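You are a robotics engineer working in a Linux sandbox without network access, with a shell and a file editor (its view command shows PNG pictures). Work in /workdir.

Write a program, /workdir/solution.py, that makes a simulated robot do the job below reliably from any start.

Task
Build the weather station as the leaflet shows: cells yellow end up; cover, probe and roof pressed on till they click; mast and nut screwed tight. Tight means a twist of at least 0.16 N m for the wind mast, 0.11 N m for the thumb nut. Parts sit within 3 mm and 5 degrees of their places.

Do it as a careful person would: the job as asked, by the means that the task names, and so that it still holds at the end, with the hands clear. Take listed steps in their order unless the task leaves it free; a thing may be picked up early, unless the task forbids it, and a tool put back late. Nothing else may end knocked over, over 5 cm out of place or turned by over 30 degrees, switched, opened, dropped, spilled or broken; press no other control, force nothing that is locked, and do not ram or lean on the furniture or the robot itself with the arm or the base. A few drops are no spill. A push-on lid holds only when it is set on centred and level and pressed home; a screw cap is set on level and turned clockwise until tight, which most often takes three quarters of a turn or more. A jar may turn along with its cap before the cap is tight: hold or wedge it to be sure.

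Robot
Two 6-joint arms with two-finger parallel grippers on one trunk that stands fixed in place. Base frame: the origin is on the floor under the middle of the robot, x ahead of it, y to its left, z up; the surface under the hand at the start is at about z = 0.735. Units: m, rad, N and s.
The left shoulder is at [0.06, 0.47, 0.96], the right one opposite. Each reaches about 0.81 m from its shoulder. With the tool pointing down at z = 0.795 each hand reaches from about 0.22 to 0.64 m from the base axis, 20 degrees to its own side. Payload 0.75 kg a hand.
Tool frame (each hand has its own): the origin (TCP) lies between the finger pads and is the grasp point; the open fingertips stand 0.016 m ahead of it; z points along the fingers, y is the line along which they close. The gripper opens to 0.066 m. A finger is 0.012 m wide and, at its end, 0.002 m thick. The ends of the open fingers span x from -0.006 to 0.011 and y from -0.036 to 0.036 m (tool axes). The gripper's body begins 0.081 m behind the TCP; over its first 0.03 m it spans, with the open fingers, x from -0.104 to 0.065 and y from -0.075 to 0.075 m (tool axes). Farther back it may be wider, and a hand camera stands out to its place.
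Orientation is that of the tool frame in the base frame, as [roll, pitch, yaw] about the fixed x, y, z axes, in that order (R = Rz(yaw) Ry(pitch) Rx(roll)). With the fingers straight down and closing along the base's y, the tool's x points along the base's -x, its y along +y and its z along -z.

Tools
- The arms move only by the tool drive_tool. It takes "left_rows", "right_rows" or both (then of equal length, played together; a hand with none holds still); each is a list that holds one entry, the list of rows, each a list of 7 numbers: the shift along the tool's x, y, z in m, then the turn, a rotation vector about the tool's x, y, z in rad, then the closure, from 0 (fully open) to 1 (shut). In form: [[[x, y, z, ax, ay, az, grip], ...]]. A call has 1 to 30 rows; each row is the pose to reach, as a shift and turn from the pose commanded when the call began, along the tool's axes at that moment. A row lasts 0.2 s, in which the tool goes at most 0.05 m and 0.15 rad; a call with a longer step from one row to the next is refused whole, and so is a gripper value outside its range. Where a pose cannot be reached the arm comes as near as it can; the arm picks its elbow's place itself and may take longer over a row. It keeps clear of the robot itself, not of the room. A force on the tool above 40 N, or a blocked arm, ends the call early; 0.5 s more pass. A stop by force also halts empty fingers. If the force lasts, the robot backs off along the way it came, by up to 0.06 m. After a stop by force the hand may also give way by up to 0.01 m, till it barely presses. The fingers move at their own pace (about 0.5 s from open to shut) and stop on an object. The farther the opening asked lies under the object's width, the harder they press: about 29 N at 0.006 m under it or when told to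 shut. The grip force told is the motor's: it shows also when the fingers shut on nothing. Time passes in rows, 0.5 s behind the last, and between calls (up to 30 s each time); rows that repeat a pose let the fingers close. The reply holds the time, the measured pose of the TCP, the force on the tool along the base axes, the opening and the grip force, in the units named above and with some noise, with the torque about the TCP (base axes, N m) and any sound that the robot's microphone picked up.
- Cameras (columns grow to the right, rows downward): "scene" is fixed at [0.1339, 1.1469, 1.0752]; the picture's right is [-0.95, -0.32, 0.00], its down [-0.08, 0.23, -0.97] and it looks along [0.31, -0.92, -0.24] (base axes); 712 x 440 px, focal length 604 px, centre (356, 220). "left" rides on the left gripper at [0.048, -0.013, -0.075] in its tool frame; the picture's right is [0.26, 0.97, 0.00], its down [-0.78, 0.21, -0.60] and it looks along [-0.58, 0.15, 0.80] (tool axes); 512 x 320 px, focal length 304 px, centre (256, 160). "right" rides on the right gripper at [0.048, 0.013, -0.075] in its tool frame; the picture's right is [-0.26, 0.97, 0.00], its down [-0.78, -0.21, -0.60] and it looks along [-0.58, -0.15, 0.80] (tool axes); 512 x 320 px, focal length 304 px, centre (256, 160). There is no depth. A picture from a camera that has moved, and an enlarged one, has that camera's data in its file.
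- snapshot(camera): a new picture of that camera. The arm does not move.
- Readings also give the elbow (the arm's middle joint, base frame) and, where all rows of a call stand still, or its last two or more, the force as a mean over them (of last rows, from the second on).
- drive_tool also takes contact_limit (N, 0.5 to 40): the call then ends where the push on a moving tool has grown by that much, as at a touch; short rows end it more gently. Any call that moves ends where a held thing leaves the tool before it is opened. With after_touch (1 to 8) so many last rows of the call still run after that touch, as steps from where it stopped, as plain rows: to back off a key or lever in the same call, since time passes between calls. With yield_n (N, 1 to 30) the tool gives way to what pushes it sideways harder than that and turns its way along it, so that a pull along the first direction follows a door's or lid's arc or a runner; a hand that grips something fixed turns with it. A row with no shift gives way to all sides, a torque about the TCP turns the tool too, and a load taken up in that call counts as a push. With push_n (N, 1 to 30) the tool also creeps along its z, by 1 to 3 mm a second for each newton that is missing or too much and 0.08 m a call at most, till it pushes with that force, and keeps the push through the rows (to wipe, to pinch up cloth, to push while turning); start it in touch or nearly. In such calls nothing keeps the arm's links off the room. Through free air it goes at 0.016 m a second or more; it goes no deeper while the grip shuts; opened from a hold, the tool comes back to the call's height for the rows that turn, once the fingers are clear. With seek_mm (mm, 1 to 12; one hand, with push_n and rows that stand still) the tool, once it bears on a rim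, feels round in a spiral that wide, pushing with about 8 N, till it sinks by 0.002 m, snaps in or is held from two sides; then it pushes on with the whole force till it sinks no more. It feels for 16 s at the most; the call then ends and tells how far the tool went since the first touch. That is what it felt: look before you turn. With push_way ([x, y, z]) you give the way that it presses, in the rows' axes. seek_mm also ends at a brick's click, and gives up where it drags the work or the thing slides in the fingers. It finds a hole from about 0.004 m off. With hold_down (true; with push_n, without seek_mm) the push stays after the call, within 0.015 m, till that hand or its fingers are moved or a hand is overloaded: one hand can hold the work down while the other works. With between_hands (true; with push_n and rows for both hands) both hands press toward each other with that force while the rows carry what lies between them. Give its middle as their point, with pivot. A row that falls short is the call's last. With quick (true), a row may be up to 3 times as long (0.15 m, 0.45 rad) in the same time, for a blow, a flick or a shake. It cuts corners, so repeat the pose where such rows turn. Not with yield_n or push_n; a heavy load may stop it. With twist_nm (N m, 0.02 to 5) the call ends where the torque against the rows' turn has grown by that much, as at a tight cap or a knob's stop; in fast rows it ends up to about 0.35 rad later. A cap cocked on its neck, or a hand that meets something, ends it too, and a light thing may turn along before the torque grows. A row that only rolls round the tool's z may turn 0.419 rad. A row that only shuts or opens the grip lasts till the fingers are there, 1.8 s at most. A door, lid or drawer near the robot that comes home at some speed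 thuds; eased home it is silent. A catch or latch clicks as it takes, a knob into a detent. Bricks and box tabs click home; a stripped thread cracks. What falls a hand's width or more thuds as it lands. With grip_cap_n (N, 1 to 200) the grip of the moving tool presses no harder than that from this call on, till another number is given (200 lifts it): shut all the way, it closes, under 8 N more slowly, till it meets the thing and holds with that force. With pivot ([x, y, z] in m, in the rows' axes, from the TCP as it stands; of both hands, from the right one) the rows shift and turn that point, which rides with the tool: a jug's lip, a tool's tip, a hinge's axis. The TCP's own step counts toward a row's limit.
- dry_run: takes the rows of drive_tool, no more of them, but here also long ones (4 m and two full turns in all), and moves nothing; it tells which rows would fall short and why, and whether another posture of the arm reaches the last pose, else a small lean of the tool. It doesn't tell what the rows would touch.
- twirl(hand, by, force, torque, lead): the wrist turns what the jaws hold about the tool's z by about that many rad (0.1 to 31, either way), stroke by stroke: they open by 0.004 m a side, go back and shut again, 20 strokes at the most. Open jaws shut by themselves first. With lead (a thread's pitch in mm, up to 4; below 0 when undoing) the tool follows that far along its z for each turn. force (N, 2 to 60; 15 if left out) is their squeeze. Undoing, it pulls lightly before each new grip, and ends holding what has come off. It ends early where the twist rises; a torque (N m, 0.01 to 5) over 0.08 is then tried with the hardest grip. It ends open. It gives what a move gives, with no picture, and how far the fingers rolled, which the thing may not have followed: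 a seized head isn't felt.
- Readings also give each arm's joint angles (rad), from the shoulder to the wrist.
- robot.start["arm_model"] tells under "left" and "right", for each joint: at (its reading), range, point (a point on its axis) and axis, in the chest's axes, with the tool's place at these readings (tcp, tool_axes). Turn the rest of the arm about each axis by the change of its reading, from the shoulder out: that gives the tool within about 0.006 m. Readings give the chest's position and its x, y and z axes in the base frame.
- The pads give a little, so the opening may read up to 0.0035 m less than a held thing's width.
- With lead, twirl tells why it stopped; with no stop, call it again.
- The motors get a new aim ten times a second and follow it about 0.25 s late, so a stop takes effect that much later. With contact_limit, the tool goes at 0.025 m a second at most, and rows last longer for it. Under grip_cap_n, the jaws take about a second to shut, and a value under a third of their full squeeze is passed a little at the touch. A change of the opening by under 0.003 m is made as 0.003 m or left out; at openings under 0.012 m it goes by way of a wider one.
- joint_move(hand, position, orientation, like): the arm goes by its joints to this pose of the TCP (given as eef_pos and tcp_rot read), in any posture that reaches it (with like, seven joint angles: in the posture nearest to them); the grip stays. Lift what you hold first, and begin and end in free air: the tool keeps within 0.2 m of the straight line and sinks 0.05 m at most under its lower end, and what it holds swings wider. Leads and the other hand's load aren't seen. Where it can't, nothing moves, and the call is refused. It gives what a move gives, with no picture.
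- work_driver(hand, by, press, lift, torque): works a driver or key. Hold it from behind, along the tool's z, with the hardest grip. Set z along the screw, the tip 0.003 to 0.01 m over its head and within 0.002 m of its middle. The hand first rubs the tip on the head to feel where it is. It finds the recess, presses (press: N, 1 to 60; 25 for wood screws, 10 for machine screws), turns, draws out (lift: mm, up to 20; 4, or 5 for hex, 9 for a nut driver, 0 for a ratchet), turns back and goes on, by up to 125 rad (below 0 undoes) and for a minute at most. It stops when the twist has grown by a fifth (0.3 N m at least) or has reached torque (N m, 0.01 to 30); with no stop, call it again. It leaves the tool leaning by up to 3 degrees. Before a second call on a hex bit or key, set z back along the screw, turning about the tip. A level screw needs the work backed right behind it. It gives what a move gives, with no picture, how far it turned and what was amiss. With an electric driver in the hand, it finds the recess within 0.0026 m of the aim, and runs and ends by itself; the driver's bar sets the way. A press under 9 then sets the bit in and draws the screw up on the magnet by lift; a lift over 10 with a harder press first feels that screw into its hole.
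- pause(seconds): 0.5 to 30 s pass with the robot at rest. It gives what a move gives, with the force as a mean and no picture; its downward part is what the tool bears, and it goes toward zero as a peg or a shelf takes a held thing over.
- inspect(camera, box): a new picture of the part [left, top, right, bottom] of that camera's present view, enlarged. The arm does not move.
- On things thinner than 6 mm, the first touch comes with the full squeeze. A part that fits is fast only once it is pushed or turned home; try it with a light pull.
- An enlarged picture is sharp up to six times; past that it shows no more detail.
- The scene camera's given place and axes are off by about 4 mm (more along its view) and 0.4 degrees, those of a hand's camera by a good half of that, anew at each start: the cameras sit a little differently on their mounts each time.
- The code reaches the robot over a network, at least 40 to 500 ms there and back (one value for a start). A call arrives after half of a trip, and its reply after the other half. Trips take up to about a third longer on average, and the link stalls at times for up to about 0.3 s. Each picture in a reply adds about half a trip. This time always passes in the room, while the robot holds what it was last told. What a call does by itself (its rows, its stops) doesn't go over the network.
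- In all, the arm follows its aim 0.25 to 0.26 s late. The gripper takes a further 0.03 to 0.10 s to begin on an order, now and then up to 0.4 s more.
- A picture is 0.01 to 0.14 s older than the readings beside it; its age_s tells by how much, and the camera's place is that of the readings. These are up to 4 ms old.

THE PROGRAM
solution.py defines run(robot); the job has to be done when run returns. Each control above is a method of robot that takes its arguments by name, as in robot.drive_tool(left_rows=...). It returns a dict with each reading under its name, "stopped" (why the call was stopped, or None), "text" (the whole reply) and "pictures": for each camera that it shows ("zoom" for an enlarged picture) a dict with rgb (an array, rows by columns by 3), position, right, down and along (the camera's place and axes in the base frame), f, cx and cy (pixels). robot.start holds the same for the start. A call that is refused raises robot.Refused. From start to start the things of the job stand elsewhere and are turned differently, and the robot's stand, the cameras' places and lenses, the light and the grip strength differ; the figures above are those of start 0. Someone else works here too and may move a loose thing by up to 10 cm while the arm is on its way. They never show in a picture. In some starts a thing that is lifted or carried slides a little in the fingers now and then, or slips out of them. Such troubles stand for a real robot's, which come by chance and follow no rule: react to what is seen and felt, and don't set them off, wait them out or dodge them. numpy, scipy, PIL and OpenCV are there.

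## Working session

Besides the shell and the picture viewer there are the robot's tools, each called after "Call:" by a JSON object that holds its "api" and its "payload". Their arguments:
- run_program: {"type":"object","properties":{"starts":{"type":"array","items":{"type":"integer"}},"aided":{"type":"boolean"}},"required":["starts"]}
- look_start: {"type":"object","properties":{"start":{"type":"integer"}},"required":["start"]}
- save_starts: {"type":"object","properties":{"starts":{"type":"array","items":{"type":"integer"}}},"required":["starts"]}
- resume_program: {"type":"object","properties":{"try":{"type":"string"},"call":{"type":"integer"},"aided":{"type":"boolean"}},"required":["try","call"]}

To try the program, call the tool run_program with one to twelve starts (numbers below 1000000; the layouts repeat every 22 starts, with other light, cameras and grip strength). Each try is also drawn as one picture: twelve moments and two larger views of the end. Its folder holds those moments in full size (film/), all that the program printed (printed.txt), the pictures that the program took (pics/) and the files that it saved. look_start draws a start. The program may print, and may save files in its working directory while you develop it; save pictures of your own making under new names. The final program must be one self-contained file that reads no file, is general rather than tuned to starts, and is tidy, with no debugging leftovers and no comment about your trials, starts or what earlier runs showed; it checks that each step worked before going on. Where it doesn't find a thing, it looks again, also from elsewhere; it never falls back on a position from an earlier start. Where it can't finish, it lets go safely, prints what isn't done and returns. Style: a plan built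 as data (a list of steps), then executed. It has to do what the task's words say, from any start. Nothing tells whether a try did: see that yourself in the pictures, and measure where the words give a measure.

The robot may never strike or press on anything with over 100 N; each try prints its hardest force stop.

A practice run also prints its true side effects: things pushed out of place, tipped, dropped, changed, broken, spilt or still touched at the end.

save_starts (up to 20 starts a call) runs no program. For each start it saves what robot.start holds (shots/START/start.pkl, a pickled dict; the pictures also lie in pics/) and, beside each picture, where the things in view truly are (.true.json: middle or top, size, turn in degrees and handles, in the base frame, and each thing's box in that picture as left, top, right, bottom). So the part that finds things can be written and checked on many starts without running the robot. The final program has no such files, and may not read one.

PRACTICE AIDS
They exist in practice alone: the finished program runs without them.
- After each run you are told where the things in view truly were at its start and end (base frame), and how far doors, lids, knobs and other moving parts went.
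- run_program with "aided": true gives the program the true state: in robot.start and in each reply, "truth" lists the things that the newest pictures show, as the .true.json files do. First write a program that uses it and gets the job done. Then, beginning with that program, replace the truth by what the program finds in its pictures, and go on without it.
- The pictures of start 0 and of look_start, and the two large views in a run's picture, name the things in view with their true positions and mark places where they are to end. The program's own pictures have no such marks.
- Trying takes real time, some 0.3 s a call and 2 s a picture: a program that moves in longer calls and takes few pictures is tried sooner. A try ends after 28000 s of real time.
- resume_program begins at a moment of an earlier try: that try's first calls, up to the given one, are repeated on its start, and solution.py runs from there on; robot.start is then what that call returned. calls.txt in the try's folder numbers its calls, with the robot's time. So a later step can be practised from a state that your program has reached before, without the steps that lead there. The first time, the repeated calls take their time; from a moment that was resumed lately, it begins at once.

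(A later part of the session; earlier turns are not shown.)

```bash
cd /workdir; cat src/k_build.py
```

```text
# ------------------------------------------------------------------ building

HOVER, FIRST_TURN, PITCH, MOST_TURNS, MOST_STROKES = 12 * MM, 45 * DEG, 1.25 * MM, 7, 32
TOP_PUSH, SEATED, CENTRED, SQUARE, ROUNDS = 32.0, 2.3 * MM, 3 * MM, 4.5 * DEG, 9


def note(*_):
    pass


def keep(*_):
    pass


def sample(thing, count=40):
    return apply(thing.T, thing.shape.skin[::max(1, len(thing.shape.skin) // count)])


def credit(thing, support, views, scene):
    """How well the pictures bear out a fitted part, from 0 to 1."""
    share, count = support
    return share * min(count / 12, 1) * colouring(thing, views, scene, unseen=1.0)


class Builder(Bench):
    """Takes the parts, puts them in their places and checks them there."""

    def __init__(self, robot):
        super().__init__(robot)
        self.mishaps = Trouble, robot.Refused
        self.placed, self.fast = None, False    # this step's part once it is on, and whether it has clicked or is tight
        self.upset, self.stale = False, True    # whether the hands have to be freed, and the parts to be found anew

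    def host(self, step):
        return next(thing for thing in [self.base] + self.built if thing.kind == step.host)

    def seat(self, step, height=0.0, turn=0.0):
        return self.host(step).T @ pose(np.array(step.place) * MM + height * UP, rot_z(turn))

    def offset(self, step, thing):
        """Where a part's foot is, seen from its seat."""
        return apply(inv(self.seat(step)), thing.T[:3, 3])

    def squared(self, step, thing, height):
        """The pose nearest to a part's own in which it stands straight, so far over its seat."""
        axes = self.seat(step)[:3, :3]
        turn = heading(axes.T @ rot(swing(thing.T[:3, 2], axes[:, 2])) @ thing.T[:3, 0])
        return self.seat(step, height, math.pi * round(turn / math.pi) if thing.kind == "cover" else turn)

    # Measuring

    def close_views(self, ball, points, elevation, side=None):
        """Two pictures by the nearer hand's camera, and all that may show in them."""
        arm = min(self.arms, key=lambda arm: norm(ball[0] - arm.shoulder))
        self.park(arm.other)
        if arm.drift > MOST_DRIFT:
            self.park(arm)
        return self.views_of(arm, ball, points, elevation, side), self.scene(arm)

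    def examine(self, thing):
        """Fits a loose part to new close pictures."""
        side = thing.T[:3, 2] if thing.kind in ("cover", "tube") and lean(thing.T) > 0.5 else None
        views, scene = self.close_views((thing.middle, thing.shape.radius + 12 * MM), sample(thing), 38 * DEG, side)
        before = thing.T.copy()
        fit({thing: resting_belief(thing, self.mat, 4 * MM)}, views, scene, (6, 4, 2.5, 1.5), MM)
        support = fit({thing: grounded_belief(thing, self.mat)}, views, scene, (2.5, 1.5, 0.8, 0.5), 0.7 * MM)[thing]
        note("examine", thing.kind, support, credit(thing, support, views, scene), d6(before, thing.T), mm(thing.middle), lean(thing.T) / DEG)
        keep("look_" + thing.kind, views, [thing], scene)
        if credit(thing, support, views, scene) < 0.25:
            raise Trouble(f"the {thing.kind} is not where it was")
        if thing.kind == "cover":
            note("openness", openness(thing, views))
            if (openness(thing, views) or 0) < 0:
                turn_over(thing)

    def track(self, step, views, scene):
        """Follows the base, which may slide, and the step's host, which may lean."""
        host = self.host(step)
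        before, hb = self.base.T.copy(), host.T.copy()
        prior = belief(self.base, (1.5 * MM, 1.5 * MM, 0.5 * MM), (0.002, 0.002, 0.006))
        support = fit({self.base: prior}, views, scene, (5, 3, 2, 1.2), MM, self.riders(self.base))[self.base]
        if host is not self.base:
            fit({host: belief(host, (MM, MM, 0.5 * MM), 0.008)}, views, scene, (3, 2, 1.2), MM, self.riders(host))
        note("  track", support, "base", d6(before, self.base.T), "host", d6(hb, host.T))
        if support[0] < 0.35:
            raise Trouble("the station is not where it was")

    def riders(self, host):
        return [thing for thing in self.built if thing is not self.placed and host.kind in ("base", HOSTS[thing.kind])]

    def measure_load(self, step, arm):
        """Looks at the held part over its seat with both cameras, and notes how it sits in the hand."""
        thing, host, watcher = arm.load, self.host(step), arm.other
        entry, top = self.seat(step, step.travel * MM)[:3, 3], apply(thing.T, [0, 0, min(thing.shape.height, 0.08)])
        radius = max(norm(top - entry) / 2 + 16 * MM, min(thing.shape.radius, 0.05) + 8 * MM)
        points = np.vstack([sample(thing, 30), entry + circle(12 * MM, 0, 12)])
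        views = self.views_of(watcher, ((entry + top) / 2 - UP * 8 * MM, radius), points, 20 * DEG) + [arm.look()]
        scene, before, trials = self.scene(watcher), thing.T, []
        self.track(step, views, scene)
        for slip in np.array([0, -7, 7]) * MM:
            thing.T = shifted(before, slip * UP)
            prior = belief(thing, 3 * MM, (0.05, 0.15, 0.05), arm.hand[:3, :3])
            _, count = fit({thing: prior}, views, scene, (7, 5, 3, 2, 1.2), MM)[thing]
            trials.append((count * (0.93 if slip else 1), slip, thing.T))
        thing.T = max(trials)[2]
        beliefs = {host: belief(host, 0.5 * MM, 0.002), thing: belief(thing, MM, 0.02)}
        support = fit(beliefs, views, scene, (2, 1.2, 0.8, 0.5), MM, self.riders(host))
        note("measure", support[thing], credit(thing, support[thing], views, scene), support[host], [t[0] for t in trials], "in hand", d6(inv(arm.hand) @ before, inv(arm.hand) @ thing.T), "open", thing.kind == "cover" and openness(thing, views))
        keep("hover_" + thing.kind, views, [thing, host], scene)
        if credit(thing, support[thing], views, scene) < 0.2:
            thing.T = before
            raise Trouble(f"the {thing.kind} does not show in the fingers as it should")
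        arm.hold(thing)

    def check(self, step):
        """Looks at the part that has been put on; returns how high it stands over its seat, or None if it is askew."""
        thing, span = self.placed, step.travel * MM + self.placed.shape.height
        ball = self.seat(step, span / 2)[:3, 3], max(span / 2, thing.shape.radius) + 14 * MM
        thing.T = self.squared(step, thing, 0.0)
        views, scene = self.close_views(ball, sample(thing), 24 * DEG)
        self.track(step, views, scene)
        starts = [pose((0, 0, height * MM)) for height in np.arange(0, step.travel + 6, 6)]
        starts += [pose(rotation=rot_z(turn * DEG)) for turn in SPINS.get(thing.kind, ())]
        home, trials = self.squared(step, thing, 0.0), []
        for number, start in enumerate(starts):
            thing.T = home @ start
            prior = belief(thing, (1.5 * MM, 1.5 * MM, 3 * MM), (0.03, 0.03, 0.2))
            support = fit({thing: prior}, views, scene, (6, 4, 2.5, 1.5, 1, 0.7), 0.5 * MM)[thing]
            trials.append((credit(thing, support, views, scene) * (0.93 if number else 1), number, thing.T))
        worth, _, thing.T = max(trials)
        offset, tilt = self.offset(step, thing), lean(inv(home) @ thing.T)
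        note("check", thing.kind, worth, np.array([t[0] for t in trials[:8]]), mm(offset), tilt / DEG)
        keep("done_" + thing.kind, views, [thing, self.host(step)], scene)
        if worth < 0.22:
            self.built.remove(thing)
            self.placed = None
            raise Trouble(f"the {thing.kind} is not in its place")
        if max(tilt / SQUARE, norm(offset[:2]) / CENTRED) > (2 if self.fast or step.twists else 1):
            return None
        thing.T = self.squared(step, thing, offset[2] if offset[2] > SEATED else 0.0)
        return offset[2]

    # Carrying

    def reach(self, thing, hold):
        """Brings the open fingers round a part, or the shut ones over it; returns the hand's pose there."""
        arm = hold.arm
        self.park(arm.other)
        arm.open_to(hold.style.opening)
        self.go(arm, arm.joints(thing.T @ hold.grip @ pose(hold.away)))
        if hold.style.span:
            views, scene, before = [arm.look()], self.scene(arm), thing.T.copy()
            support = fit({thing: belief(thing, 0.8 * MM, 0.005)}, views, scene, (3.5, 2, 1.2, 0.8), 0.3 * MM)[thing]
            note("pre", support, credit(thing, support, views, scene), d6(before, thing.T))
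            keep("pre_" + thing.kind, views, [thing], scene)
            if thing is not self.placed and credit(thing, support, views, scene) < 0.2:
                raise Trouble(f"the {thing.kind} is not where it was")
        arm.engaged = hold
        if not arm.settle(thing.T @ hold.grip, PAD, np.array([1.3, 1.3, 1.2]) * MM):
            raise Trouble(f"the fingers cannot get at the {thing.kind}")
        return thing.T @ hold.grip

    def shut_on(self, thing, arm):
        arm.open_to(0)
        if not arm.grips:
            note("width", mm(arm.width))
            raise Trouble(f"the fingers did not get the {thing.kind}")

    def pick(self, thing, hold, rise):
        arm = hold.arm
        hand = self.reach(thing, hold)
        self.shut_on(thing, arm)
        note("shut", mm(arm.width), hold.style.span, d6(arm.hand, hand))
        if thing is self.placed:
            self.loose.append(self.built.pop())
            self.placed = None
        across, middle = arm.hand[:3, 1], apply(thing.T, [0, 0, apply(hold.grip, PAD)[2]])
        thing.T = shifted(thing.T, across * (across @ (arm.hand[:3, 3] - middle)))
        arm.hold(thing)
        arm.slide(shifted(arm.hand, UP * rise))

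    def carry(self, arm, sites):
        """Takes the held part over the site that suits its hand best; returns the hand's pose at that site."""
        turns = [pose(rotation=rot_z(turn * DEG)) for turn in range(0, 360, 180 if arm.load.kind == "cover" else 5)]
        holds = [(site.best(arm, arm.engaged.style, site.thing.T @ turns @ inv(arm.grip)), site) for site in sites]
        hold, site = min(holds, key=lambda pair: pair[0].cost, default=(Hold(math.inf), None))
        if hold.arm is None:
            raise Trouble(f"the {arm.load.kind} cannot be set down as it is held")
        hand, arm.engaged = site.thing.T @ hold.grip, hold
        self.go(arm, arm.joints(shifted(hand, UP * site.rise)))
        return hand

    def set_down(self, arm, sites):
        hand = self.carry(arm, sites)
        hand = shifted(hand, -UP * heights_over_ground(apply(hand @ arm.grip, arm.load.shape.points), self.mat).min())
        if arm.settle(shifted(hand, 5 * MM * UP), PAD, 3 * MM):
            for _, push in itertools.islice(arm.descent(PAD, apply(hand, PAD)[2]), 12):
                if push > 2 or arm.hand[2, 3] < hand[2, 3] - 2 * MM:
                    break
        note("down", d6(arm.hand, hand))
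        arm.let_go()

    def fetch(self, step):
        """Brings the step's part over its seat, taking it anew on the way if it has to; returns the arm that holds it."""
        candidates = [self.placed] if self.placed else [thing for thing in self.loose if thing.kind == step.part]
        if not candidates:
            raise Trouble(f"the {step.part} is nowhere to be seen")
        thing, top = min(candidates, key=lambda thing: norm(self.offset(step, thing))), step.travel * MM + HOVER
        for _ in range(4):
            if not self.placed:
                self.examine(thing)
            rooms, rise = self.rooms(thing), max(top - self.offset(step, thing)[2], HOVER) if self.placed else LIFT
            goal = Site(thing.at(self.seat(step)), rooms, top, FIRST_TURN * bool(step.twists), spins=True)
            hold, site = first_leg(Site(thing, rooms, rise), goal, lambda: self.stages(thing, rooms))
            note("hold", hold.arm.name, hold.style.tilt / DEG, hold.style, hold.cost, "direct" if site is goal else site.thing.T[:3, 3])
            self.pick(thing, hold, rise)
            if site is goal:
                self.carry(hold.arm, [goal])
                return hold.arm
            self.set_down(hold.arm, [site])
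        raise Trouble(f"no hand gets a useful hold on the {step.part}")

    # Fitting together

    def lower(self, step, arm, patience):
        """Lowers the held part toward its seat; tells whether it got into its guide.

        Until it is inside, it is pushed with no more than `patience`.
        """
        arm.clicked, inside = False, False
        for reply, push in itertools.islice(arm.descent(arm.grip[:3, 3], self.seat(step)[2, 3]), 60):
            height = self.offset(step, arm.load)[2]
            inside = height < (step.travel - 2.5) * MM or arm.clicked
            home = arm.clicked if step.clicks else inside and push > 2 if step.twists else push and height < 1.8 * MM
            if home or reply["stopped"] or push > (step.force if inside else patience) or height < -3 * MM:
                break
        note("lowered", inside, arm.clicked, mm(self.offset(step, arm.load)))
        if not inside:
            keep("blocked_" + step.part, [arm.other.look(arm.load.T[:3, 3], 0.03)], [arm.load, self.host(step)], self.scene(arm.other))
        arm.ease()
        if not arm.grips:
            raise Trouble(f"the {step.part} has left the fingers")
        return inside

    def put_on(self, step):
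        """Lines the part up over its seat and lowers it, anew if it meets a rim; a screw gets its first turn."""
        arm = self.fetch(step)
        for patience in step.force * np.array([0.5, 0.5, 0.75, 1]):
            self.measure_load(step, arm)
            hand = self.squared(step, arm.load, (step.travel + 3) * MM) @ inv(arm.grip)
            aligned = arm.settle(hand, arm.grip[:3, 3], np.array([0.7, 0.7, 2]) * MM)
            note("aligned", aligned, mm(self.offset(step, arm.load)))
            if aligned and self.lower(step, arm, patience):
                break
            arm.slide(shifted(arm.hand, HOVER * UP))
        else:
            raise Trouble(f"the {step.part} does not go in")
        if step.twists:
            arm.orbit(shifted(arm.hand, -2 * MM * UP), self.seat(step)[:3, 3], -FIRST_TURN)
            arm.ease()
        self.leave_on(arm)
        self.fast = step.clicks and arm.clicked

    def leave_on(self, arm):
        self.placed, self.fast = arm.load, False
        self.loose.remove(arm.load)
        self.built.append(arm.load)
        arm.let_go()

    def press(self, step):
        """Presses the part home with shut fingers on its top; tells whether it clicked."""
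        thing = self.placed
        hold = best_hold(Site(thing, self.rooms(thing), spot=f"{thing.kind} top"))
        note("press", hold.arm.name, hold.style.tilt / DEG, hold.cost)
        arm, touch = hold.arm, apply(self.reach(thing, hold), PAD)[2] - TOP_GAP * MM
        floor, arm.clicked = touch - self.offset(step, thing)[2] - 6 * MM, False
        for reply, push in itertools.islice(arm.descent(PAD, touch), 60):
            if arm.clicked or reply["stopped"] or push > TOP_PUSH or apply(arm.hand, PAD)[2] < floor:
                break
        arm.ease()
        arm.let_go()
        return arm.clicked

    def wind(self, step, spot, twist):
        """Turns the screw clockwise, stroke by stroke, until it resists with this twist."""
        thing, height = self.placed, max(self.offset(step, self.placed)[2], 0)
        hold, back, forth = widest_sweep(Site(thing.at(self.squared(step, thing, 0.0)), self.rooms(thing), spot=spot))
        note("wind", spot, hold.arm.name, hold.style.tilt / DEG, back / DEG, forth / DEG)
        thing.T = self.squared(step, thing, height)
        arm, hand, twists = hold.arm, self.reach(thing, hold), []
        axis, share = apply(hand, PAD), (back - forth) / (2 * math.pi)
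        idle = [arm.orbit(hand, axis, end) for end in (back, forth) * 3][1::2]
        note("  idle", np.array(idle))
        for stroke in range(min(math.ceil(MOST_TURNS / share), MOST_STROKES)):
            now = shifted(hand, -UP * min(stroke * share * PITCH, height))
            arm.orbit(now, axis, back)
            self.shut_on(thing, arm)
            twists.append(arm.orbit(shifted(now, -1.5 * MM * UP), axis, forth) - np.mean(idle))
            note("  stroke", twists[-1], mm(apply(arm.hand, PAD) - axis), arm.torque, arm.force @ rot_z(arm.q[0]), mm(arm.width))
            arm.open_to(hold.style.opening)
            if len(twists) >= 3 and np.median(twists[-3:]) > twist and twists[-1] > twist:
                break
        arm.orbit(now, axis, 0.0)
        arm.let_go()
        thing.T = self.squared(step, thing, 0.0)
        if np.median(twists[-3:]) < twist:
            raise Trouble(f"the {thing.kind} does not come tight")

    # Seeing a step through

    def free_hands(self, step):
        """Sets down what is still held, and takes both hands out of the way."""
        for arm in self.arms:
            if arm.engaged:
                arm.ease()
            over_seat = arm.load and norm(self.offset(step, arm.load)[:2]) < 20 * MM
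            if arm.load and arm.grips:
                if over_seat:
                    arm.slide(shifted(arm.hand, UP * max(step.travel * MM + HOVER - self.offset(step, arm.load)[2], 3 * MM)))
                self.park(arm.other)
                self.set_down(arm, self.stages(arm.load, {arm: self.room(arm, alone=True)}))
            elif over_seat:
                self.leave_on(arm)
            elif arm.engaged:
                arm.let_go()
        if not all([self.park(arm) for arm in self.arms * 2][2:]):
            raise Trouble("the hands find no way out")
        self.upset = False

    def advance(self, step):
        """Does what the step needs next; tells whether it is seen to be done."""
        if self.upset:
            self.free_hands(step)
        if not self.placed:
            if self.stale:
                self.take_stock(collections.Counter(s.part for s in PLAN) - collections.Counter(t.kind for t in self.built))
                self.stale = False
            self.put_on(step)
        height = self.check(step)
        if height is None:
            self.put_on(step)
        elif step.twists and (height > SEATED or not self.fast):
            for spot, twist in step.twists:
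                self.wind(step, spot, twist)
            self.fast = True
        elif height < SEATED and (self.fast or not step.clicks):
            return True
        elif f"{step.part} top" in GRIPS:
            self.fast |= self.press(step)
        else:
            self.put_on(step)
        return False

    def carry_out(self, step):
        """Works at a step until it is done, starting afresh after a mishap; tells whether that worked."""
        self.placed, self.fast = None, False
        for _ in range(ROUNDS):
            try:
                if self.advance(step):
                    return True
            except self.mishaps as mishap:
                print(f"{step.part}: {mishap}")
                note("TROUBLE", step.part, mishap)
                self.upset = self.stale = True
        return False

    def withdraw(self, step):
        for _ in range(3):
            try:
                return self.free_hands(step)
            except self.mishaps as mishap:
                print(f"withdrawing: {mishap}")


def run(robot):
    builder = Builder(robot)
    left = list(itertools.dropwhile(builder.carry_out, PLAN))
    builder.withdraw((left or PLAN)[0])
    print("Not done: " + ", ".join(step.part for step in left) if left else "The weather station is built.")
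```

```bash
cd /workdir; cat src/f_arm.py; cat src/j_plan.py
```

```text
# ---------------------------------------------------------------------- arms

ROW_SHIFT, ROW_TURN, MOST_ROWS = 0.045, 0.14, 30
MOST_DRIFT = 25                                     # calls, after which the commanded pose is no longer known well
STIFFNESS = np.array([45, 240, 200, 22, 37, 15])    # of the joints, in N m per rad
SPRING, STRIDE_PUSH = 400, 1.5                      # a hand's upward give in N per m, and the push of a blocked step
CLICKS = ("snap", "click")
SWOOP, LEAST_TURN = 12 * MM, np.array([0.005, 0.012, 0.010, 0.008, 0.008, 0.008])


def limb(start, end):
    return Thing("limb", pose(start, rot(swing(UP, unit(end - start)))), LIMB)


class Arm:
    """One arm with its hand, its camera and the part that it holds."""

    def __init__(self, robot, name):
        start = robot.start
        self.robot, self.name, self.side = robot, name, 1 if name == "left" else -1
        self.shoulder = np.add(start["arm_model"][name]["point"][1], start["chest position"])
        self.adopt(np.zeros(17))
        self.closure, self.clicked, self.other = 0.0, False, None
        self.load = self.grip = self.engaged = None     # the held part, its pose in the hand, and the Hold in use
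        self.take(start)
        self.aim, self.bias, self.drift = self.read, np.zeros(6), math.inf
        picture = start["pictures"][name]
        self.mount = self.given_mount = inv(self.read) @ camera_pose(picture)
        self.lens, self.frame = picture["f"], np.array(np.shape(picture["rgb"])[1::-1])
        self.gain = np.ones(3, np.float32)

    def adopt(self, errors):
        """Takes on a calibration: joint offsets, the camera's shift and turn, and the stand's shift and tilt."""
        self.errors, self.stand = errors, self.stand_at(errors)

    def stand_at(self, errors):
        return shifted(turned(np.eye(4), np.r_[errors[15:], 0], self.shoulder - PEDESTAL * UP), errors[12:15])

    def take(self, reply):
        rotation = Rotation.from_euler("xyz", reply[f"{self.name}_tcp_rot"]).as_matrix()
        self.read, self.width = pose(reply[f"{self.name}_eef_pos"], rotation), reply[f"{self.name}_width"]
        self.force, self.torque = np.array(reply[f"{self.name}_ft_force"]), np.array(reply[f"{self.name}_torque"])
        self.clicked |= any(word in line for line in reply["text"].splitlines() if "heard" in line for word in CLICKS)
        if self.load:
            self.load.T = self.hand @ self.grip

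    @property
    def q(self):
        return self.motors(self.read) + self.errors[:6]

    @property
    def hand(self):
        return self.hand_at(self.q)

    def hand_at(self, q):
        return self.stand @ forward(self.shoulder, q)

    def joints(self, T):
        """The true joint angles for one true pose of the hand, or an array of them."""
        return inverse(self.shoulder, inv(self.stand) @ T)

    def motors(self, T):
        """The joint angles that go with a pose as the robot reads it or is told it."""
        return inverse(self.shoulder, T)

    def hold(self, thing):
        """Notes that the hand holds this thing where it now is, or nothing."""
        self.load, self.grip = thing, thing and inv(self.hand) @ thing.T

    def body(self):
        elbow, wrist, _ = arm_points(self.shoulder, self.q)
        return [Thing("hand", self.hand, hand_shape(round(self.width / MM))), limb(elbow, wrist), limb(self.shoulder, elbow)]

    def in_range(self, q):
        return np.minimum(joint_margin(q), joint_margin(q - self.errors[:6]) + 0.05) > 0

    # Moving

    def play(self, aims, **options):
        """Sends commanded poses as rows; returns the last reply."""
        for first in range(0, len(aims), MOST_ROWS):
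            batch = aims[first:first + MOST_ROWS]
            steps = np.round([difference(np.eye(4), inv(self.aim) @ T) for T in batch], 4)
            rows = [step + [self.closure] for step in steps.tolist()]
            reply = self.robot.drive_tool(**{f"{self.name}_rows": [rows]}, **options)
            self.take(reply)
            self.other.take(reply)
            self.aim = self.aim @ pose(steps[-1, :3], rot(steps[-1, 3:]))
            self.drift += math.inf if "out of reach" in reply["text"] else 1
            if reply["stopped"]:
                self.aim, self.drift = self.read, math.inf
                break
        return reply

    def slack(self, q):
        """Each joint's usual sag, and half of its backlash."""
        reach = norm((forward(self.shoulder, q)[:3, 3] - self.shoulder)[:2])
        return np.array([0, 0.01 - 0.052 * reach, -0.010, 0, 0, 0]), np.array([0.003, 0.026 * reach, 0.005, 0, 0, 0])

    def rows_for(self, path, pace):
        """Commanded poses that lead through joint waypoints, and the way that each joint last turns."""
        here, commands = self.q, [self.motors(self.aim)]
        lead = commands[0] - here
        for a, b in zip([here] + path, path):
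            way = np.sign(b - a) * (np.abs(b - a) > 0.001)
            for q in (a, b):
                sag, backlash = self.slack(q)
                lead = np.where(way, sag + way * backlash + self.bias - self.errors[:6], lead)
                if q is b or np.abs(q + lead - commands[-1]).max() > 0.006:
                    commands.append(q + lead)
        aims = []
        for a, b in zip(commands, commands[1:]):
            for count in itertools.count(1):
                poses = [forward(self.shoulder, q) for q in np.linspace(a, b, count + 1)]
                steps = np.array([difference(A, B) for A, B in zip(poses, poses[1:])]).reshape(-1, 2, 3)
                if (np.linalg.norm(steps, axis=2) < pace * np.array([ROW_SHIFT, ROW_TURN])).all():
                    break
            aims += poses[1:]
        return aims, way

    def follow(self, path, pace=1.0, free=True, **options):
        """Moves through joint waypoints; in free air, what is missed teaches the arm its slack."""
        aims, way = self.rows_for(path, pace)
        stopped = self.play(aims + aims[-1:], **options)["stopped"]
        if stopped:
            raise Trouble(f"the {self.name} arm was stopped: {stopped}")
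        if free:
            miss = np.clip(path[-1] - self.q, -0.02, 0.02) * np.abs(way)
            self.bias = np.clip(self.bias + miss * [0.6, 0.6, 0.5, 0.4, 0.4, 0.4], -0.035, 0.035)

    def line(self, T, start=None):
        """Joint waypoints that take the hand straight to a pose."""
        start = self.hand if start is None else start
        step = difference(start, T)
        count = math.ceil(max(norm(step[:3]) / 0.012, norm(step[3:]) / 0.06, 1e-3))
        return list(self.joints(np.array([between(start, T, (k + 1) / count) for k in range(count)])))

    def slide(self, T, free=True):
        self.follow(self.line(T), 0.3, free)

    def rebase(self):
        """Commands an absolute pose, so that the rows that follow start from a known aim."""
        aim = forward(self.shoulder, self.motors(self.read) + self.slack(self.q)[0])
        mirror = np.where([1, 0, 0, 1, 0, 1], -self.side, 1)
        self.take(self.robot.joint_move(
            hand=self.name, position=aim[:3, 3].tolist(), like=np.insert(self.q * mirror, 2, 0).tolist(),
            orientation=Rotation.from_matrix(aim[:3, :3]).as_euler("xyz").tolist()))
        self.aim, self.bias, self.drift = aim, np.zeros(6), 0

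    def swoop(self, T, point):
        """Comes down on a pose with each joint turning one way; returns how far a point of the hand is off."""
        end, above = (self.joints(shifted(T, up * UP)) for up in (0, SWOOP))
        way = np.where(end - above > [0, -0.004, 0, 0, 0, 0], 1, -1)      # a shoulder that hardly turns comes from above
        start = end - way * np.maximum(np.abs(above - end), LEAST_TURN)
        self.follow(self.line(shifted(T, SWOOP * UP))[:-1] + [start, end], 0.15)
        note("    swoop", mm(apply(self.hand, point) - apply(T, point)), mm(self.bias))
        return apply(self.hand, point) - apply(T, point)

    def orbit(self, T, centre, angle, free=False, **options):
        """Takes the hand round a vertical axis, to the pose T turned by this angle; returns the twist that it then feels."""
        now = rotvec(self.hand[:3, :3] @ T[:3, :3].T)[2]
        angles = np.linspace(now, angle, 1 + math.ceil(abs(angle - now) / (0.85 * ROW_TURN)))[1:]
        self.follow([self.joints(turned(T, a * UP, centre)) for a in angles], free=free, **options)
        return self.torque[2]

    def settle(self, T, point, tolerance, tries=7):
        """Comes down on a pose until a point of the hand is within a tolerance (x, y, z); tells whether it got there."""
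        self.swoop(shifted(T, 6 * MM * UP), point)
        for leniency in np.linspace(1, 2, tries):
            miss = self.swoop(T, point)
            if miss[2] > 5 * MM:
                break
            if norm(miss / tolerance) < leniency:
                return True
        return False

    def pressing(self, q, point):
        """The lead of each joint's aim that makes a point of the hand press down with one newton."""
        heights = [apply(forward(self.shoulder, q + d), point)[2] for d in np.vstack([1e-4 * np.eye(6), np.zeros(6)])]
        return (heights[6] - np.array(heights[:6])) / 1e-4 / STIFFNESS

    def descent(self, point, floor):
        """Goes on straight down step by step, the shorter the nearer a point of the hand is to the floor's height.

        What resists is met with a growing push on that point.  Yields each step's reply and the push that was in vain.
        """
        height = lambda: apply(self.hand, point)[2]
        top, lead = self.hand, self.motors(self.aim) - self.q
        start, force = height(), 0.0
        while True:
            before = height()
            stride = np.clip(min(start - before - 3 * MM, before - floor - 3 * MM), 2 * MM, 2 * MM if force else 7 * MM)
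            q = self.joints(shifted(top, (before - stride - start) * UP))
            aim = forward(self.shoulder, q + lead + force * self.pressing(q, point))
            reply = self.play([between(self.aim, aim, 0.5), aim, aim, aim])
            headway = before - height()
            note("    low", mm(apply(self.hand, point) - apply(top, point))[:2], mm(height() - floor), "f", force, "F", self.force @ rot_z(q[0]))
            stuck = headway < 0.5 * MM
            yield reply, (force + STRIDE_PUSH) * stuck
            force = min(1.25 * force + 1.2, force + 3) if stuck else max(force - SPRING * (headway - stride), 0.0) * (force > 0)

    def ease(self):
        """Takes all push out of the arm."""
        aim = forward(self.shoulder, self.q + self.slack(self.q)[0] + self.bias - self.errors[:6])
        self.play([between(self.aim, aim, share) for share in (0.3, 0.6, 1, 1)])

    def open_to(self, width):
        self.closure = float(np.clip(1 - width / FULL_OPENING, 0, 1))
        self.play([self.aim] * 2)

    @property
    def grips(self):
        """Whether the fingers stand as wide as the part that they are meant to hold."""
        return -5 < self.width / MM - self.engaged.style.span < 3

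    def let_go(self):
        """Opens the fingers, and draws the hand clear."""
        hold, self.engaged = self.engaged, None
        self.hold(None)
        self.open_to(hold.style.opening)
        self.slide(self.hand @ pose(hold.away))

    # Looking

    def camera_at(self, q, errors):
        hand = self.stand_at(errors) @ forward(self.shoulder, q + errors[:6])
        return hand @ pose(errors[6:9], rot(errors[9:12])) @ self.mount

    @property
    def true_mount(self):
        return pose(self.errors[6:9], rot(self.errors[9:12])) @ self.mount

    def look(self, middle=None, radius=None):
        """A new picture; if a ball is given, enlarged to show that ball."""
        if middle is None:
            reply = self.robot.snapshot(camera=self.name)
        else:
            x, y, z = apply(inv(self.hand @ self.true_mount), middle)
            half = np.clip(radius / max(z, 0.02) * self.lens / self.frame[1], 1 / 12, 1 / 2) * self.frame
            centre = np.clip(np.array([x, y]) / max(z, 0.02) * self.lens + self.frame / 2, half, self.frame - half)
            box = [int(round(edge)) for edge in np.r_[centre - half, centre + half]]
            reply = self.robot.inspect(camera=self.name, box=box)
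        picture = reply["pictures"][self.name if middle is None else "zoom"]
        q = self.motors(camera_pose(picture) @ inv(self.given_mount))
        view = View(picture["rgb"], picture["f"], (picture["cx"], picture["cy"]), np.eye(4), self, q)
        self.finish(view)
        return view

    def finish(self, view):
        """Gives a view its calibrated pose and colours, and masks the hand's own fingers."""
        view.T = self.true_mount
        own = [piece.points for piece in hand_shape(round(self.width / MM)).solids[:4]]
        view.free = ~view.cover(own, 3 * view.f / self.lens)
        view.T, view.gain = self.camera_at(view.q, self.errors), self.gain


# ------------------------------------------------------------------ the plan

@dataclass(frozen=True)
class Step:
    """A part goes on or into its host, down a guide of `travel` mm to `place` (mm, in the host's frame).

    The fingers that hold it push with up to `force`.  A part that `clicks` is pressed until it does.
    A screw has `twists`: where it is held, and the twist in N m up to which it is turned there.
    """
    part: str
    host: str
    place: tuple
    travel: float
    force: float = 9.0
    clicks: bool = False
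    twists: tuple = ()


PLAN = [
    Step("cell", "base", (HOLDER - CELL_STEP, 0, 26.5), 33.5, force=14),
    Step("cell", "base", (HOLDER + CELL_STEP, 0, 26.5), 33.5, force=14),
    Step("cover", "base", (HOLDER, 0, 26), 50, force=20, clicks=True),
    Step("probe", "base", (TEMP, 0, 27.5), 10, force=20, clicks=True),
    Step("louvre", "probe", (0, 0, 10), 62),
    Step("louvre", "probe", (0, 0, 23), 49),
    Step("louvre", "probe", (0, 0, 36), 36),
    Step("louvre", "probe", (0, 0, 49), 23),
    Step("roof", "probe", (0, 0, 63.5), 8.5, force=20, clicks=True),
    Step("tube", "base", (RAIN, 0, 26), 17.5),
    Step("funnel", "tube", (0, 0, 60.5), 9.5),
    Step("mast", "base", (WIND, 0, 27.5), 10, twists=(("mast", 0.075), ("mast collar", 0.18))),
    Step("rotor", "mast", (0, 0, 98.5), 71.5),
    Step("ring", "mast", (0, 0, 129), 41),
    Step("vane", "mast", (0, 0, 137.3), 32.7),
    Step("nut", "mast", (0, 0, 162), 12, twists=(("nut", 0.13),)),
]
HOSTS = {step.part: step.host for step in PLAN}
```

```bash
cd /workdir; cat src/h_grasp.py; cat src/i_bench.py
```

```text
# ------------------------------------------------------------ choosing grasps

PAD = np.array([3.5, 0, 9]) * MM        # the point between the pads that is set on a part's axis
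TIP_HEIGHT, BACK_OFF, LIFT, JAW_PLAY, REGRASP_COST = 2 * MM, 45 * MM, 30 * MM, 12 * MM, 3.0
WIDEST_SWEEP, TOP_GAP = 125 * DEG, 4
TILTS = (0, 10, 20, 28, 35, 40, 44, 48, 51, 54, 57, 61, 66, 73, 80, 90, 100)
# Where a part may be held: the jaws' span and the height of the fingers' lowest corner on it (mm),
# and, if it is not round there, the azimuth from which the hand comes.  With no span, shut fingers press on it.
GRIPS = {
    "cell": [(14, 36, None)], "cover": [(27.4, 36, 0), (46.6, 36, 90)], "probe": [(13.6, 34, None)],
    "louvre": [(52, 2, None)], "roof": [(52, 2, None)], "tube": [(34, 42, None)], "funnel": [(52, 21, None)],
    "mast": [(18, 70, None)], "rotor": [(21.6, 20, None)], "ring": [(22, 2, None)], "vane": [(22, 14, None)],
    "nut": [(26, 2.5, None)], "mast collar": [(27.6, 13, None)],
} | {f"{kind} top": [(0, SHAPES[kind].height / MM + TOP_GAP, None)] for kind in ("cell", "cover", "probe", "roof")}
# The same for lying parts, with heights from their axis; then the place along that axis,
# and whether the jaws close on the part's ends.
LYING_GRIPS = {
    "cell": [(14, -5, None, 24, False), (47.6, -5, None, 23.8, True)],
    "cover": [(46.6, 0, 90, 27.5, False), (27.4, 6, 0, 27.5, False), (55, 3, 90, 27.5, True), (55, 13, 0, 27.5, True)],
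    "probe": [(13.6, -4.8, None, 36, False)], "tube": [(34, -7, None, 35, False)], "mast": [(18, -6, None, 60, False)],
}


@dataclass(frozen=True)
class Style:
    """A way to hold a part, whatever its turn about its own axis; lengths in mm."""
    tilt: float
    roll: float
    span: float
    low: float
    azimuth: float
    along: float = None
    endwise: bool = False

    @property
    def opening(self):
        return min(self.span * MM + JAW_PLAY, FULL_OPENING) if self.span else 0.0

    def grip(self):
        """The hand's pose in the part's frame, at azimuth zero."""
        height = self.low + 5.3 * abs(math.sin(self.tilt)) + 6 * abs(math.cos(self.tilt))
        grip = pose((0, 0, height * MM), pointing(0, self.tilt, self.roll)) @ pose(-PAD)
        if self.along is None:
            return grip
        return pose((0, 0, self.along * MM), rot_y(90 * DEG) @ rot_z(90 * DEG * self.endwise)) @ grip

    @property
    def azimuths(self):
        if self.azimuth is None:
            return np.arange(0, 1 if self.endwise else 360, 7.5) * DEG
        return self.azimuth * DEG + np.array([0, math.pi])


@functools.cache
def styles(spot):
    ways = list(itertools.product(TILTS, GRIPS[spot]))
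    ways += itertools.product(range(-56, 57, 7), LYING_GRIPS.get(spot, ()))
    return [Style(tilt * DEG, roll, *grip) for tilt, grip in ways for roll in (0, math.pi)]


@functools.cache
def grips(spot):
    """All poses of the hand in a part's frame, and the number of each one's style."""
    found = [(pose(rotation=rot_z(azimuth)) @ style.grip, number)
             for number, style in enumerate(styles(spot)) for azimuth in style.azimuths]
    return tuple(np.array(column) for column in zip(*found))


@dataclass
class Hold:
    """A hand's pose in a part's frame, and the shift along its own axes by which it gets clear of the part."""
    cost: float
    arm: Arm = None
    style: Style = None
    grip: np.ndarray = None
    away: np.ndarray = None


def strain(q):
    """A cost that grows toward the joints' limits and the singular postures."""
    room = np.maximum(np.minimum(q - JOINT_LOW, JOINT_HIGH - q), 0)
    return np.exp(-room / [0.1, 0.1, 0.17, 0.1, 0.13, 0.1]) @ [1.5, 1.5, 4, 1.5, 3, 1.5]


def ground_lift(hands, openings, mat):
    """How far each of these poses has to be raised to keep the fingertips off the ground."""
    tips = np.vstack([piece.points for piece in hand_shape(0).solids[:2]])
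    outward = np.repeat([[0, 0.5, 0], [0, -0.5, 0]], len(tips) // 2, 0)
    tips = np.concatenate([tips + outward * (openings - less)[:, None, None] for less in (0, JAW_PLAY)], 1)
    heights = heights_over_ground(tips @ hands[:, :3, :3].transpose(0, 2, 1) + hands[:, None, :3, 3], mat)
    return np.maximum(TIP_HEIGHT - heights.min(1), 0)


class Site:
    """A pose at which a part is taken or set down, with the best hold there for each arm and style.

    `rise` is the way straight up from there, and `sweep` the turn that a screw needs before it is let go.
    With `spins`, the part may come to stand there turned any way about its axis.  `spot` names other GRIPS
    than the part's usual ones.
    """

    def __init__(self, thing, rooms, rise=LIFT, sweep=0.0, spins=False, spot=None):
        self.thing, self.rooms, self.rise, self.sweep, self.spins = thing, rooms, rise, sweep, spins
        self.styles, self.holds = styles(spot or thing.kind), {}
        T, (local, numbers) = thing.T, grips(spot or thing.kind)
        hands = (T if thing.kind == "cover" else T @ pose(rotation=rot_z(heading(T[2, :2])))) @ local
        level = (np.abs(hands[:, 2, 1]) < 0.3) & (hands[:, 2, 2] < -0.25)
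        self.hands, self.numbers = hands[level], numbers[level]
        self.costs = np.full((len(rooms), len(self.styles)), math.inf)      # too low, until checked
        for row, arm in zip(self.costs, rooms):
            costs, numbers, *_ = self.options(arm, self.hands, self.numbers)
            np.minimum.at(row, numbers, costs)

    def swept(self, hands, share=1.0):
        return turned(np.eye(4), -share * self.sweep * self.thing.T[:3, 2], self.thing.T[:3, 3]) @ hands

    def options(self, arm, hands, numbers):
        """The holds within the arm's range: costs, style numbers, poses, ways out and the joint angles passed."""
        near = arm.in_range(arm.joints(hands))
        hands, numbers = hands[near], numbers[near]
        opening, fuss = np.array([(s.opening, 0.3 * bool(s.roll) + s.endwise) for s in self.styles])[numbers].T
        lift = ground_lift(hands, opening, self.rooms[arm].mat)
        hands = shifted(hands, lift[:, None] * UP)
        last, found = self.swept(hands), []
        poses = [hands, shifted(hands, UP * self.rise), shifted(hands, UP * self.rise / 2)]
        poses += [self.swept(hands, 0.5), last] if self.sweep else []
        slant = 2 * (hands[:, 2, 2] + 1) + (hands[:, 2, 1] / 0.2) ** 2 + fuss
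        for back, up, extra in ((BACK_OFF, 0, 0), (0, LIFT, 0.3), (1.7 * BACK_OFF, 0, 0.4)):
            away = up * UP - back * last[:, :3, 2]
            paths = arm.joints(np.stack(poses + [shifted(last, away / 2), shifted(last, away)], 1))
            good = arm.in_range(paths).all(1) & (np.ptp(paths, axis=1).max(1) < 1 + 2 * self.sweep) & (lift < 5 * MM)
            idle = np.clip(1 - (paths[:, 2, 1] - paths[:, 1, 1]) / (0.25 * self.rise), 0, 3)    # a shoulder at rest sticks
            costs = slant + extra + idle + (strain(paths[:, 0]) + strain(paths).max(1)) / 2
            away = np.einsum("ni,nij->nj", away, last[:, :3, :3])
            found.append([column[good] for column in (costs, numbers, hands, away, paths)])
        return [np.concatenate(column) for column in zip(*found)]

    def fits(self, hand, style, away):
        """Whether the fingers can get to the part and close on it without meeting the rest of it."""
        tests = [(1, 0.0, 4 * MM)]
        if not (self.spins and self.thing.kind in ("rotor", "vane")):
            tests += [(0, (style.span + 4) * MM, 0.2 * MM)] + [(share, style.opening, 2 * MM) for share in (0, 0.3, 0.6)]
        return all(hand_shape(round(width / MM)).distance(
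            apply(inv(hand @ pose(share * away)) @ self.thing.T, self.thing.shape.skin)).min() > margin
            for share, width, margin in tests)

    def best(self, arm, style, hands):
        """The cheapest hold, among these poses of the hand, that is within reach and clear."""
        room, best = self.rooms[arm], Hold(math.inf)
        options = zip(*self.options(arm, hands, np.full(len(hands), self.styles.index(style))))
        for cost, _, hand, away, path in sorted(options, key=lambda option: option[0]):
            spare = 10 * MM if cost < best.cost else 0
            for q in path:
                spare = room.spare(q, style.opening, spare, low=True) if spare > 0 else 0
            cost += 2.5 * (1 - spare / (10 * MM)) ** 2
            if spare > 0 and cost < best.cost and self.fits(self.swept(hand), style, away) \
                    and room.spare(path[-1], 0, 3 * MM) >= 3 * MM:
                best = Hold(cost, arm, style, inv(self.thing.T) @ hand, away)
        return best

    def check(self, key):
        """Works out one entry of the costs in full; tells whether that was still to do."""
        if key in self.holds:
            return False
        side, number = divmod(key, len(self.styles))
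        self.holds[key] = self.best(list(self.rooms)[side], self.styles[number], self.hands[self.numbers == number])
        self.costs.flat[key] = self.holds[key].cost
        return True


def cheapest_way(start, goal, stages):
    """The cheapest way to carry a part to its goal, if need be by way of stages: its cost and its legs.

    A leg is the hold that takes the part, and the site that it goes to.
    """
    sites = [start, goal] + stages
    while True:
        costs = np.array([site.costs.ravel() for site in sites])
        rests = [np.where(np.arange(len(sites)) == 1, 0, math.inf)]
        for _ in range(3):
            via = (costs + (costs + rests[-1][:, None]).min(0)).min(1) + REGRASP_COST
            rests.append(np.r_[math.inf, 0, via[2:]])
        here, legs, total = 0, [], (costs[0] + costs + rests[-1][:, None]).min()
        while here != 1 and total < math.inf:
            following, key = divmod(int(np.argmin(costs[here] + costs + rests.pop()[:, None])), costs.shape[1])
            legs.append((sites[here], sites[following], key))
            here = following
        ends = [(site, key) for *pair, key in legs for site in pair]
        if not any(site.check(key) for site, key in ends[:1] + ends[::-1]):
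            return total, [(a.holds[key], b) for a, b, key in legs]


def first_leg(start, goal, stages):
    cost, legs = cheapest_way(start, goal, [])
    if cost > REGRASP_COST + 2:
        cost, legs = cheapest_way(start, goal, stages())
    if not legs:
        raise Trouble(f"no hand can bring the {start.thing.kind} to its place")
    return legs[0]


def best_hold(site):
    _, legs = cheapest_way(site, site, [])
    if not legs:
        raise Trouble(f"no hand can get at the {site.thing.kind}")
    return legs[0][0]


def widest_sweep(site):
    """The hold from which a hand can go farthest round a standing part, and the two ends of that way."""
    step, axis, ways = 3 * DEG, site.thing.T[:3, 3], []

    def longest(free):
        labels, count = ndimage.label(free)
        return max((np.flatnonzero(labels == k + 1) for k in range(count)), key=len, default=np.zeros(0, int))

    def worth(style, run):
        return min(len(run) * step, WIDEST_SWEEP) - 0.5 * style.tilt - 0.2 * bool(style.roll)

    for arm, style in itertools.product(site.rooms, site.styles):
        azimuths = heading(axis - arm.shoulder) + np.arange(-30, 31) * step
        hands = np.array([pose(axis, rot_z(azimuth)) for azimuth in azimuths]) @ style.grip
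        qs = arm.joints(hands)
        free = arm.in_range(qs) & (strain(qs) < 2.2) & (np.abs(np.gradient(qs, axis=0)).max(1) < 3 * step)
        if style.along is None and style.tilt < 70 * DEG:
            ways.append((worth(style, longest(free)), arm, style, hands, qs, free))
    best = -math.inf, None
    for bound, arm, style, hands, qs, free in sorted(ways, key=lambda way: -way[0]):
        if bound > best[0]:
            run = longest([ok and site.rooms[arm].spare(q, style.opening, 2 * MM) >= 2 * MM for ok, q in zip(free, qs)])
            if len(run) > 3 and worth(style, run) > best[0]:
                for k in run[len(run) // 2], run[-2], run[1]:
                    hold = site.best(arm, style, hands[k:k + 1])
                    if hold.arm:
                        best = worth(style, run), (hold, *np.clip((run[[-1, 0]] - k) * step, -WIDEST_SWEEP, WIDEST_SWEEP))
                        break
    if best[1] is None:
        raise Trouble(f"no hand can turn the {site.thing.kind}")
    return best[1]


# --------------------------------------------------------- knowing the bench

# Poses of a hand for the survey: x, y to its own side, z, azimuth, tilt, roll.
SURVEY = [(.25, .48, 1.05, 15, -18, 0), (.34, .42, 1.07, 60, -8, 0), (.37, .52, 1.07, 0, 0, 0),
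          (.50, .44, 1.05, 65, 0, 0), (.50, .52, 1.05, 0, 5, 0), (.55, .58, 1.02, 0, 0, 85),
          (.55, .42, 1.03, 0, 15, 45), (.44, .36, 1.07, -30, 15, 0), (.38, .46, 1.03, -90, 0, 0),
          (.25, .30, 1.05, 10, -20, 0), (.25, .06, 1.04, 0, -16, 0), (.36, .20, 1.08, 0, 0, -45),
          (.48, .22, 1.05, -25, 10, 0), (.54, .24, 1.01, -60, 25, -30), (.50, .12, 1.03, -10, 28, 0),
          (.44, .10, 1.08, 20, 20, 30), (.36, .06, 1.05, 0, 0, 0), (.42, .00, 1.02, -45, 25, -45),
          (.40, .22, 1.00, -80, 20, -50), (.50, .34, 1.00, 0, 0, 100)]
PARKED, JITTER = (.25, .45, 1.08, 0, 0, 0), np.array([0.03, 0.03, 0.005, 15, 4, 15])
SPINS = {"rotor": range(12, 120, 12), "vane": range(12, 360, 12)}      # turns that these may take on the mast
# Neighbourhoods in which a part may be set down to be taken anew, and how: tip about x and y, number of yaws.
STAGING = [(0.36, 0.0), (0.40, 0.20), (0.40, -0.20), (0.42, 0.42), (0.42, -0.42)]
STAGE_RESTS = {kind: [(0, 0, 1)] for kind in RESTS} | {
    "cell": [(0, 0, 1), (0, 90, 12)], "cover": [(0, 0, 9), (90, 0, 12), (0, 90, 12)], "probe": [(0, 90, 12)],
    "tube": [(0, 0, 1), (0, 90, 12)], "funnel": [(0, 0, 1), (0, 59, 12)], "mast": [(0, 94, 12)],
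    "nut": [(0, 0, 1), (0, 90, 12)]}


def posture(arm, x, y, z, azimuth, tilt, roll):
    R = pointing(arm.side * azimuth * DEG, tilt * DEG, arm.side * roll * DEG)
    return arm.joints(pose((x, arm.side * y, z), R))


class Bench:
    """The two arms, and what is known of the things before them."""

    def __init__(self, robot):
        self.arms = [Arm(robot, name) for name in HANDS]
        self.arms[0].other, self.arms[1].other = self.arms[::-1]
        self.chance, self.surveyed = np.random.default_rng(0), False
        self.mat = self.base = None
        self.fixtures, self.loose, self.built = [], [], []

    def things(self, *without):
        return [thing for thing in [self.base] + self.fixtures + self.built + self.loose if thing not in without]

    def scene(self, viewer):
        """All that may show in a picture of this arm's camera, but for its own fingers."""
        return self.things() + viewer.other.body()

    def room(self, arm, *without, alone=False):
        things = self.things(arm.load, *without)
        things += [thing.at(thing.T @ pose(rotation=rot_z(turn * DEG))) for thing in things
                   if thing in self.built for turn in SPINS.get(thing.kind, ())[1::2]]
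        return Room(arm, self.mat, things, None if alone else arm.other)

    def rooms(self, thing):
        """For each arm, what it has to keep clear of when it handles this part."""
        return {arm: self.room(arm, thing, alone=True) for arm in self.arms}

    # Moving about

    def try_going(self, arm, q):
        """Takes an arm round all that is known to these joint angles; tells whether there was a way."""
        path = self.room(arm).route(q, self.chance) if self.base else [q]
        if path:
            arm.follow([via for via in path for _ in range(2)], 0.7 if arm.load else 1.0)
        return bool(path)

    def go(self, arm, q):
        if not (self.try_going(arm, q) or self.park(arm.other) and self.try_going(arm, q)):
            raise Trouble(f"the {arm.name} arm finds no free way")

    def park(self, arm):
        """Takes an empty hand out of the way; tells whether it is there."""
        q = posture(arm, *PARKED)
        parked = not arm.load and (np.abs(arm.q - q).max() < 0.1 or self.try_going(arm, q))
        if parked and arm.drift > MOST_DRIFT:
            arm.rebase()
        return parked

    # Looking

    def survey(self):
        """Each hand in turn takes pictures of its half of the table, from other places each time."""
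        views = []
        for arm in self.arms:
            self.park(arm.other)
            self.park(arm)
            arm.open_to(FULL_OPENING)
            for place in np.array(SURVEY):
                q = posture(arm, *place + self.chance.uniform(-1, 1, 6) * JITTER * self.surveyed)
                if self.try_going(arm, q if arm.in_range(q) else posture(arm, *place)):
                    views.append(arm.look())
        self.surveyed = True
        return views

    def get_bearings(self, views):
        """Calibrates the arms, so that the mat comes out level and at its known height."""
        for arm in self.arms:
            own = [view for view in views if view.arm is arm]
            seat_camera(arm, own)
            arm.gain[:] = balance(own)
            for view in own:
                arm.finish(view)
        tracks = find_tracks(views)
        calibrate(self.arms, views, tracks)
        mat = find_mat(views)
        levelling = turned(np.eye(4), swing(mat.T[:3, 2], UP), mat.T[:3, 3])
        calibrate(self.arms, views, tracks, shifted(levelling, UP * (TABLE_HEIGHT + MAT_THICKNESS - mat.T[2, 3])))

    def find_station(self, views):
        """Finds the mat and the base; what has been built goes with the base."""
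        mat = find_mat(views)
        base = find_base(views, mat, [thing.at(inv(self.base.T) @ thing.T) for thing in self.built])
        for thing in self.built:
            thing.T = base.T @ inv(self.base.T) @ thing.T
        self.mat, self.base = mat, base
        self.fixtures = [Thing(kind, mat.T) for kind in HOLDERS + ["leaflet"]]

    def take_stock(self, wanted):
        """Finds the loose parts, given as a count by kind; if any is missing, it looks a second time."""
        views = self.survey()
        if self.base is None:
            self.get_bearings(views)
        self.find_station(views)
        self.loose = search(wanted, views, self.mat, self.things(*self.loose))
        missing = wanted - collections.Counter(thing.kind for thing in self.loose)
        if missing:
            self.loose += search(missing, views + self.survey(), self.mat, self.things())
        note("stock", len(self.loose), dict(missing), [(t.kind, round(t.rating, 2)) for t in self.loose if t.rating < 0.5])

    def viewpoints(self, arm, ball, points, elevation, side):
        """Joint angles from which the camera sees these points in a ball (middle, radius), the best first.

        The best are near and at about this elevation; if a level direction is given, they look along or against it.
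        """
        middle, radius = ball
        target, scene = Thing("ball", pose(middle), Shape(block("black", *[(-radius / MM, radius / MM)] * 3))), self.scene(arm)
        distances = 0.165 + radius + np.array([0, 0.05, 0.11, 0.18, 0.26])
        mounts = np.array([pose((0, 0, -d), rot_z(roll)) for d in distances for roll in (0, -0.6, 0.6)]) @ inv(arm.true_mount)
        rated, here = [], arm.q
        for azimuth, rise in itertools.product(np.arange(0, 360, 12) * DEG, np.array([14, 22, 31, 41, 52, 64, 80]) * DEG):
            axes = rot_z(azimuth) @ rot_y(math.pi / 2 + rise) @ rot_z(-math.pi / 2)
            qs = arm.joints(pose(middle, axes) @ mounts)
            if arm.in_range(qs).any():
                eye, unhidden = middle - distances[1] * axes[:, 2], np.ones(len(points), bool)
                for piece, T in in_line(eye, target, scene):
                    origin, local = apply(inv(T), eye), apply(inv(T), points)
                    unhidden &= (piece.entry(origin, local - origin) > 0.98) | (piece.distance(local) < MM)
                worth = 5 * unhidden.mean() - ((rise - elevation) / 0.5) ** 2 - 4 * np.repeat(distances, 3) \
                    - 0.4 * strain(qs) - 0.12 * np.abs(qs - here).max(1) + self.chance.normal(0, 0.08)
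                worth += 0 if side is None else 4 * min(abs(side @ axes[:, 2]), 0.8)
                rated += [item for item in zip(worth, qs) if arm.in_range(item[1])]
        return [q for _, q in sorted(rated, key=lambda item: -item[0])]

    def go_to_see(self, arm, ball, points, elevation, side=None):
        """Takes the camera to the best free viewpoint; returns the level direction across its line of sight."""
        if arm.width < FULL_OPENING - 4 * MM:
            arm.open_to(FULL_OPENING)
        room = self.room(arm)
        free = (q for q in self.viewpoints(arm, ball, points, elevation, side)
                if room.spare(q, FULL_OPENING, 20 * MM) >= 20 * MM)
        for q in itertools.islice(free, 4):
            if self.try_going(arm, q):
                return unit(np.cross(ball[0] - (arm.hand @ arm.true_mount)[:3, 3], UP))
        raise Trouble(f"the {arm.name} camera finds no place to look from")

    def views_of(self, arm, ball, points, elevation, side=None):
        """Two enlarged pictures of a ball, from different sides."""
        views = []
        for _ in range(2):
            side = self.go_to_see(arm, ball, points, elevation, side)
            views.append(arm.look(*ball))
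        return views

    # Places to set things down

    def stages(self, thing, rooms):
        """Sites on free ground at which this part would rest."""
        others = [t for t in self.things(thing) if t.kind != "leaflet"]
        tree = cKDTree(np.vstack([apply(t.T, t.shape.skin)[:, :2] for t in others]))
        grid = np.array(list(itertools.product(np.arange(0.30, 0.56, 0.01), np.arange(-0.55, 0.56, 0.01))))
        local = apply(inv(self.mat.T), np.c_[grid, np.zeros(len(grid))])
        inside = (self.mat.shape.points[:, :2].max(0) - np.abs(local[:, :2])).min(1)
        free = tree.query(grid)[0] - thing.shape.radius
        usable = (free > 12 * MM) & (np.abs(inside) > min(thing.shape.radius, 45 * MM) + 10 * MM)
        sites = []
        for zone in STAGING:
            worth = np.where(usable, np.minimum(free, 0.07) - 0.25 * np.linalg.norm(grid - zone, axis=1), -1)
            k = np.argmax(worth)
            place = np.r_[grid[k], self.mat.T[2, 3] - (MAT_THICKNESS if inside[k] < 0 else 0)]
            for about_x, about_y, steps in STAGE_RESTS[thing.kind] if usable[k] else ():
                for yaw in np.arange(steps) * 2 * math.pi / steps:
                    R = rot_z(yaw) @ rot_y(about_y * DEG) @ rot_x(about_x * DEG)
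                    sites.append(Site(thing.at(resting(thing.kind, R, place)), rooms, spins=True))
        return sites
```

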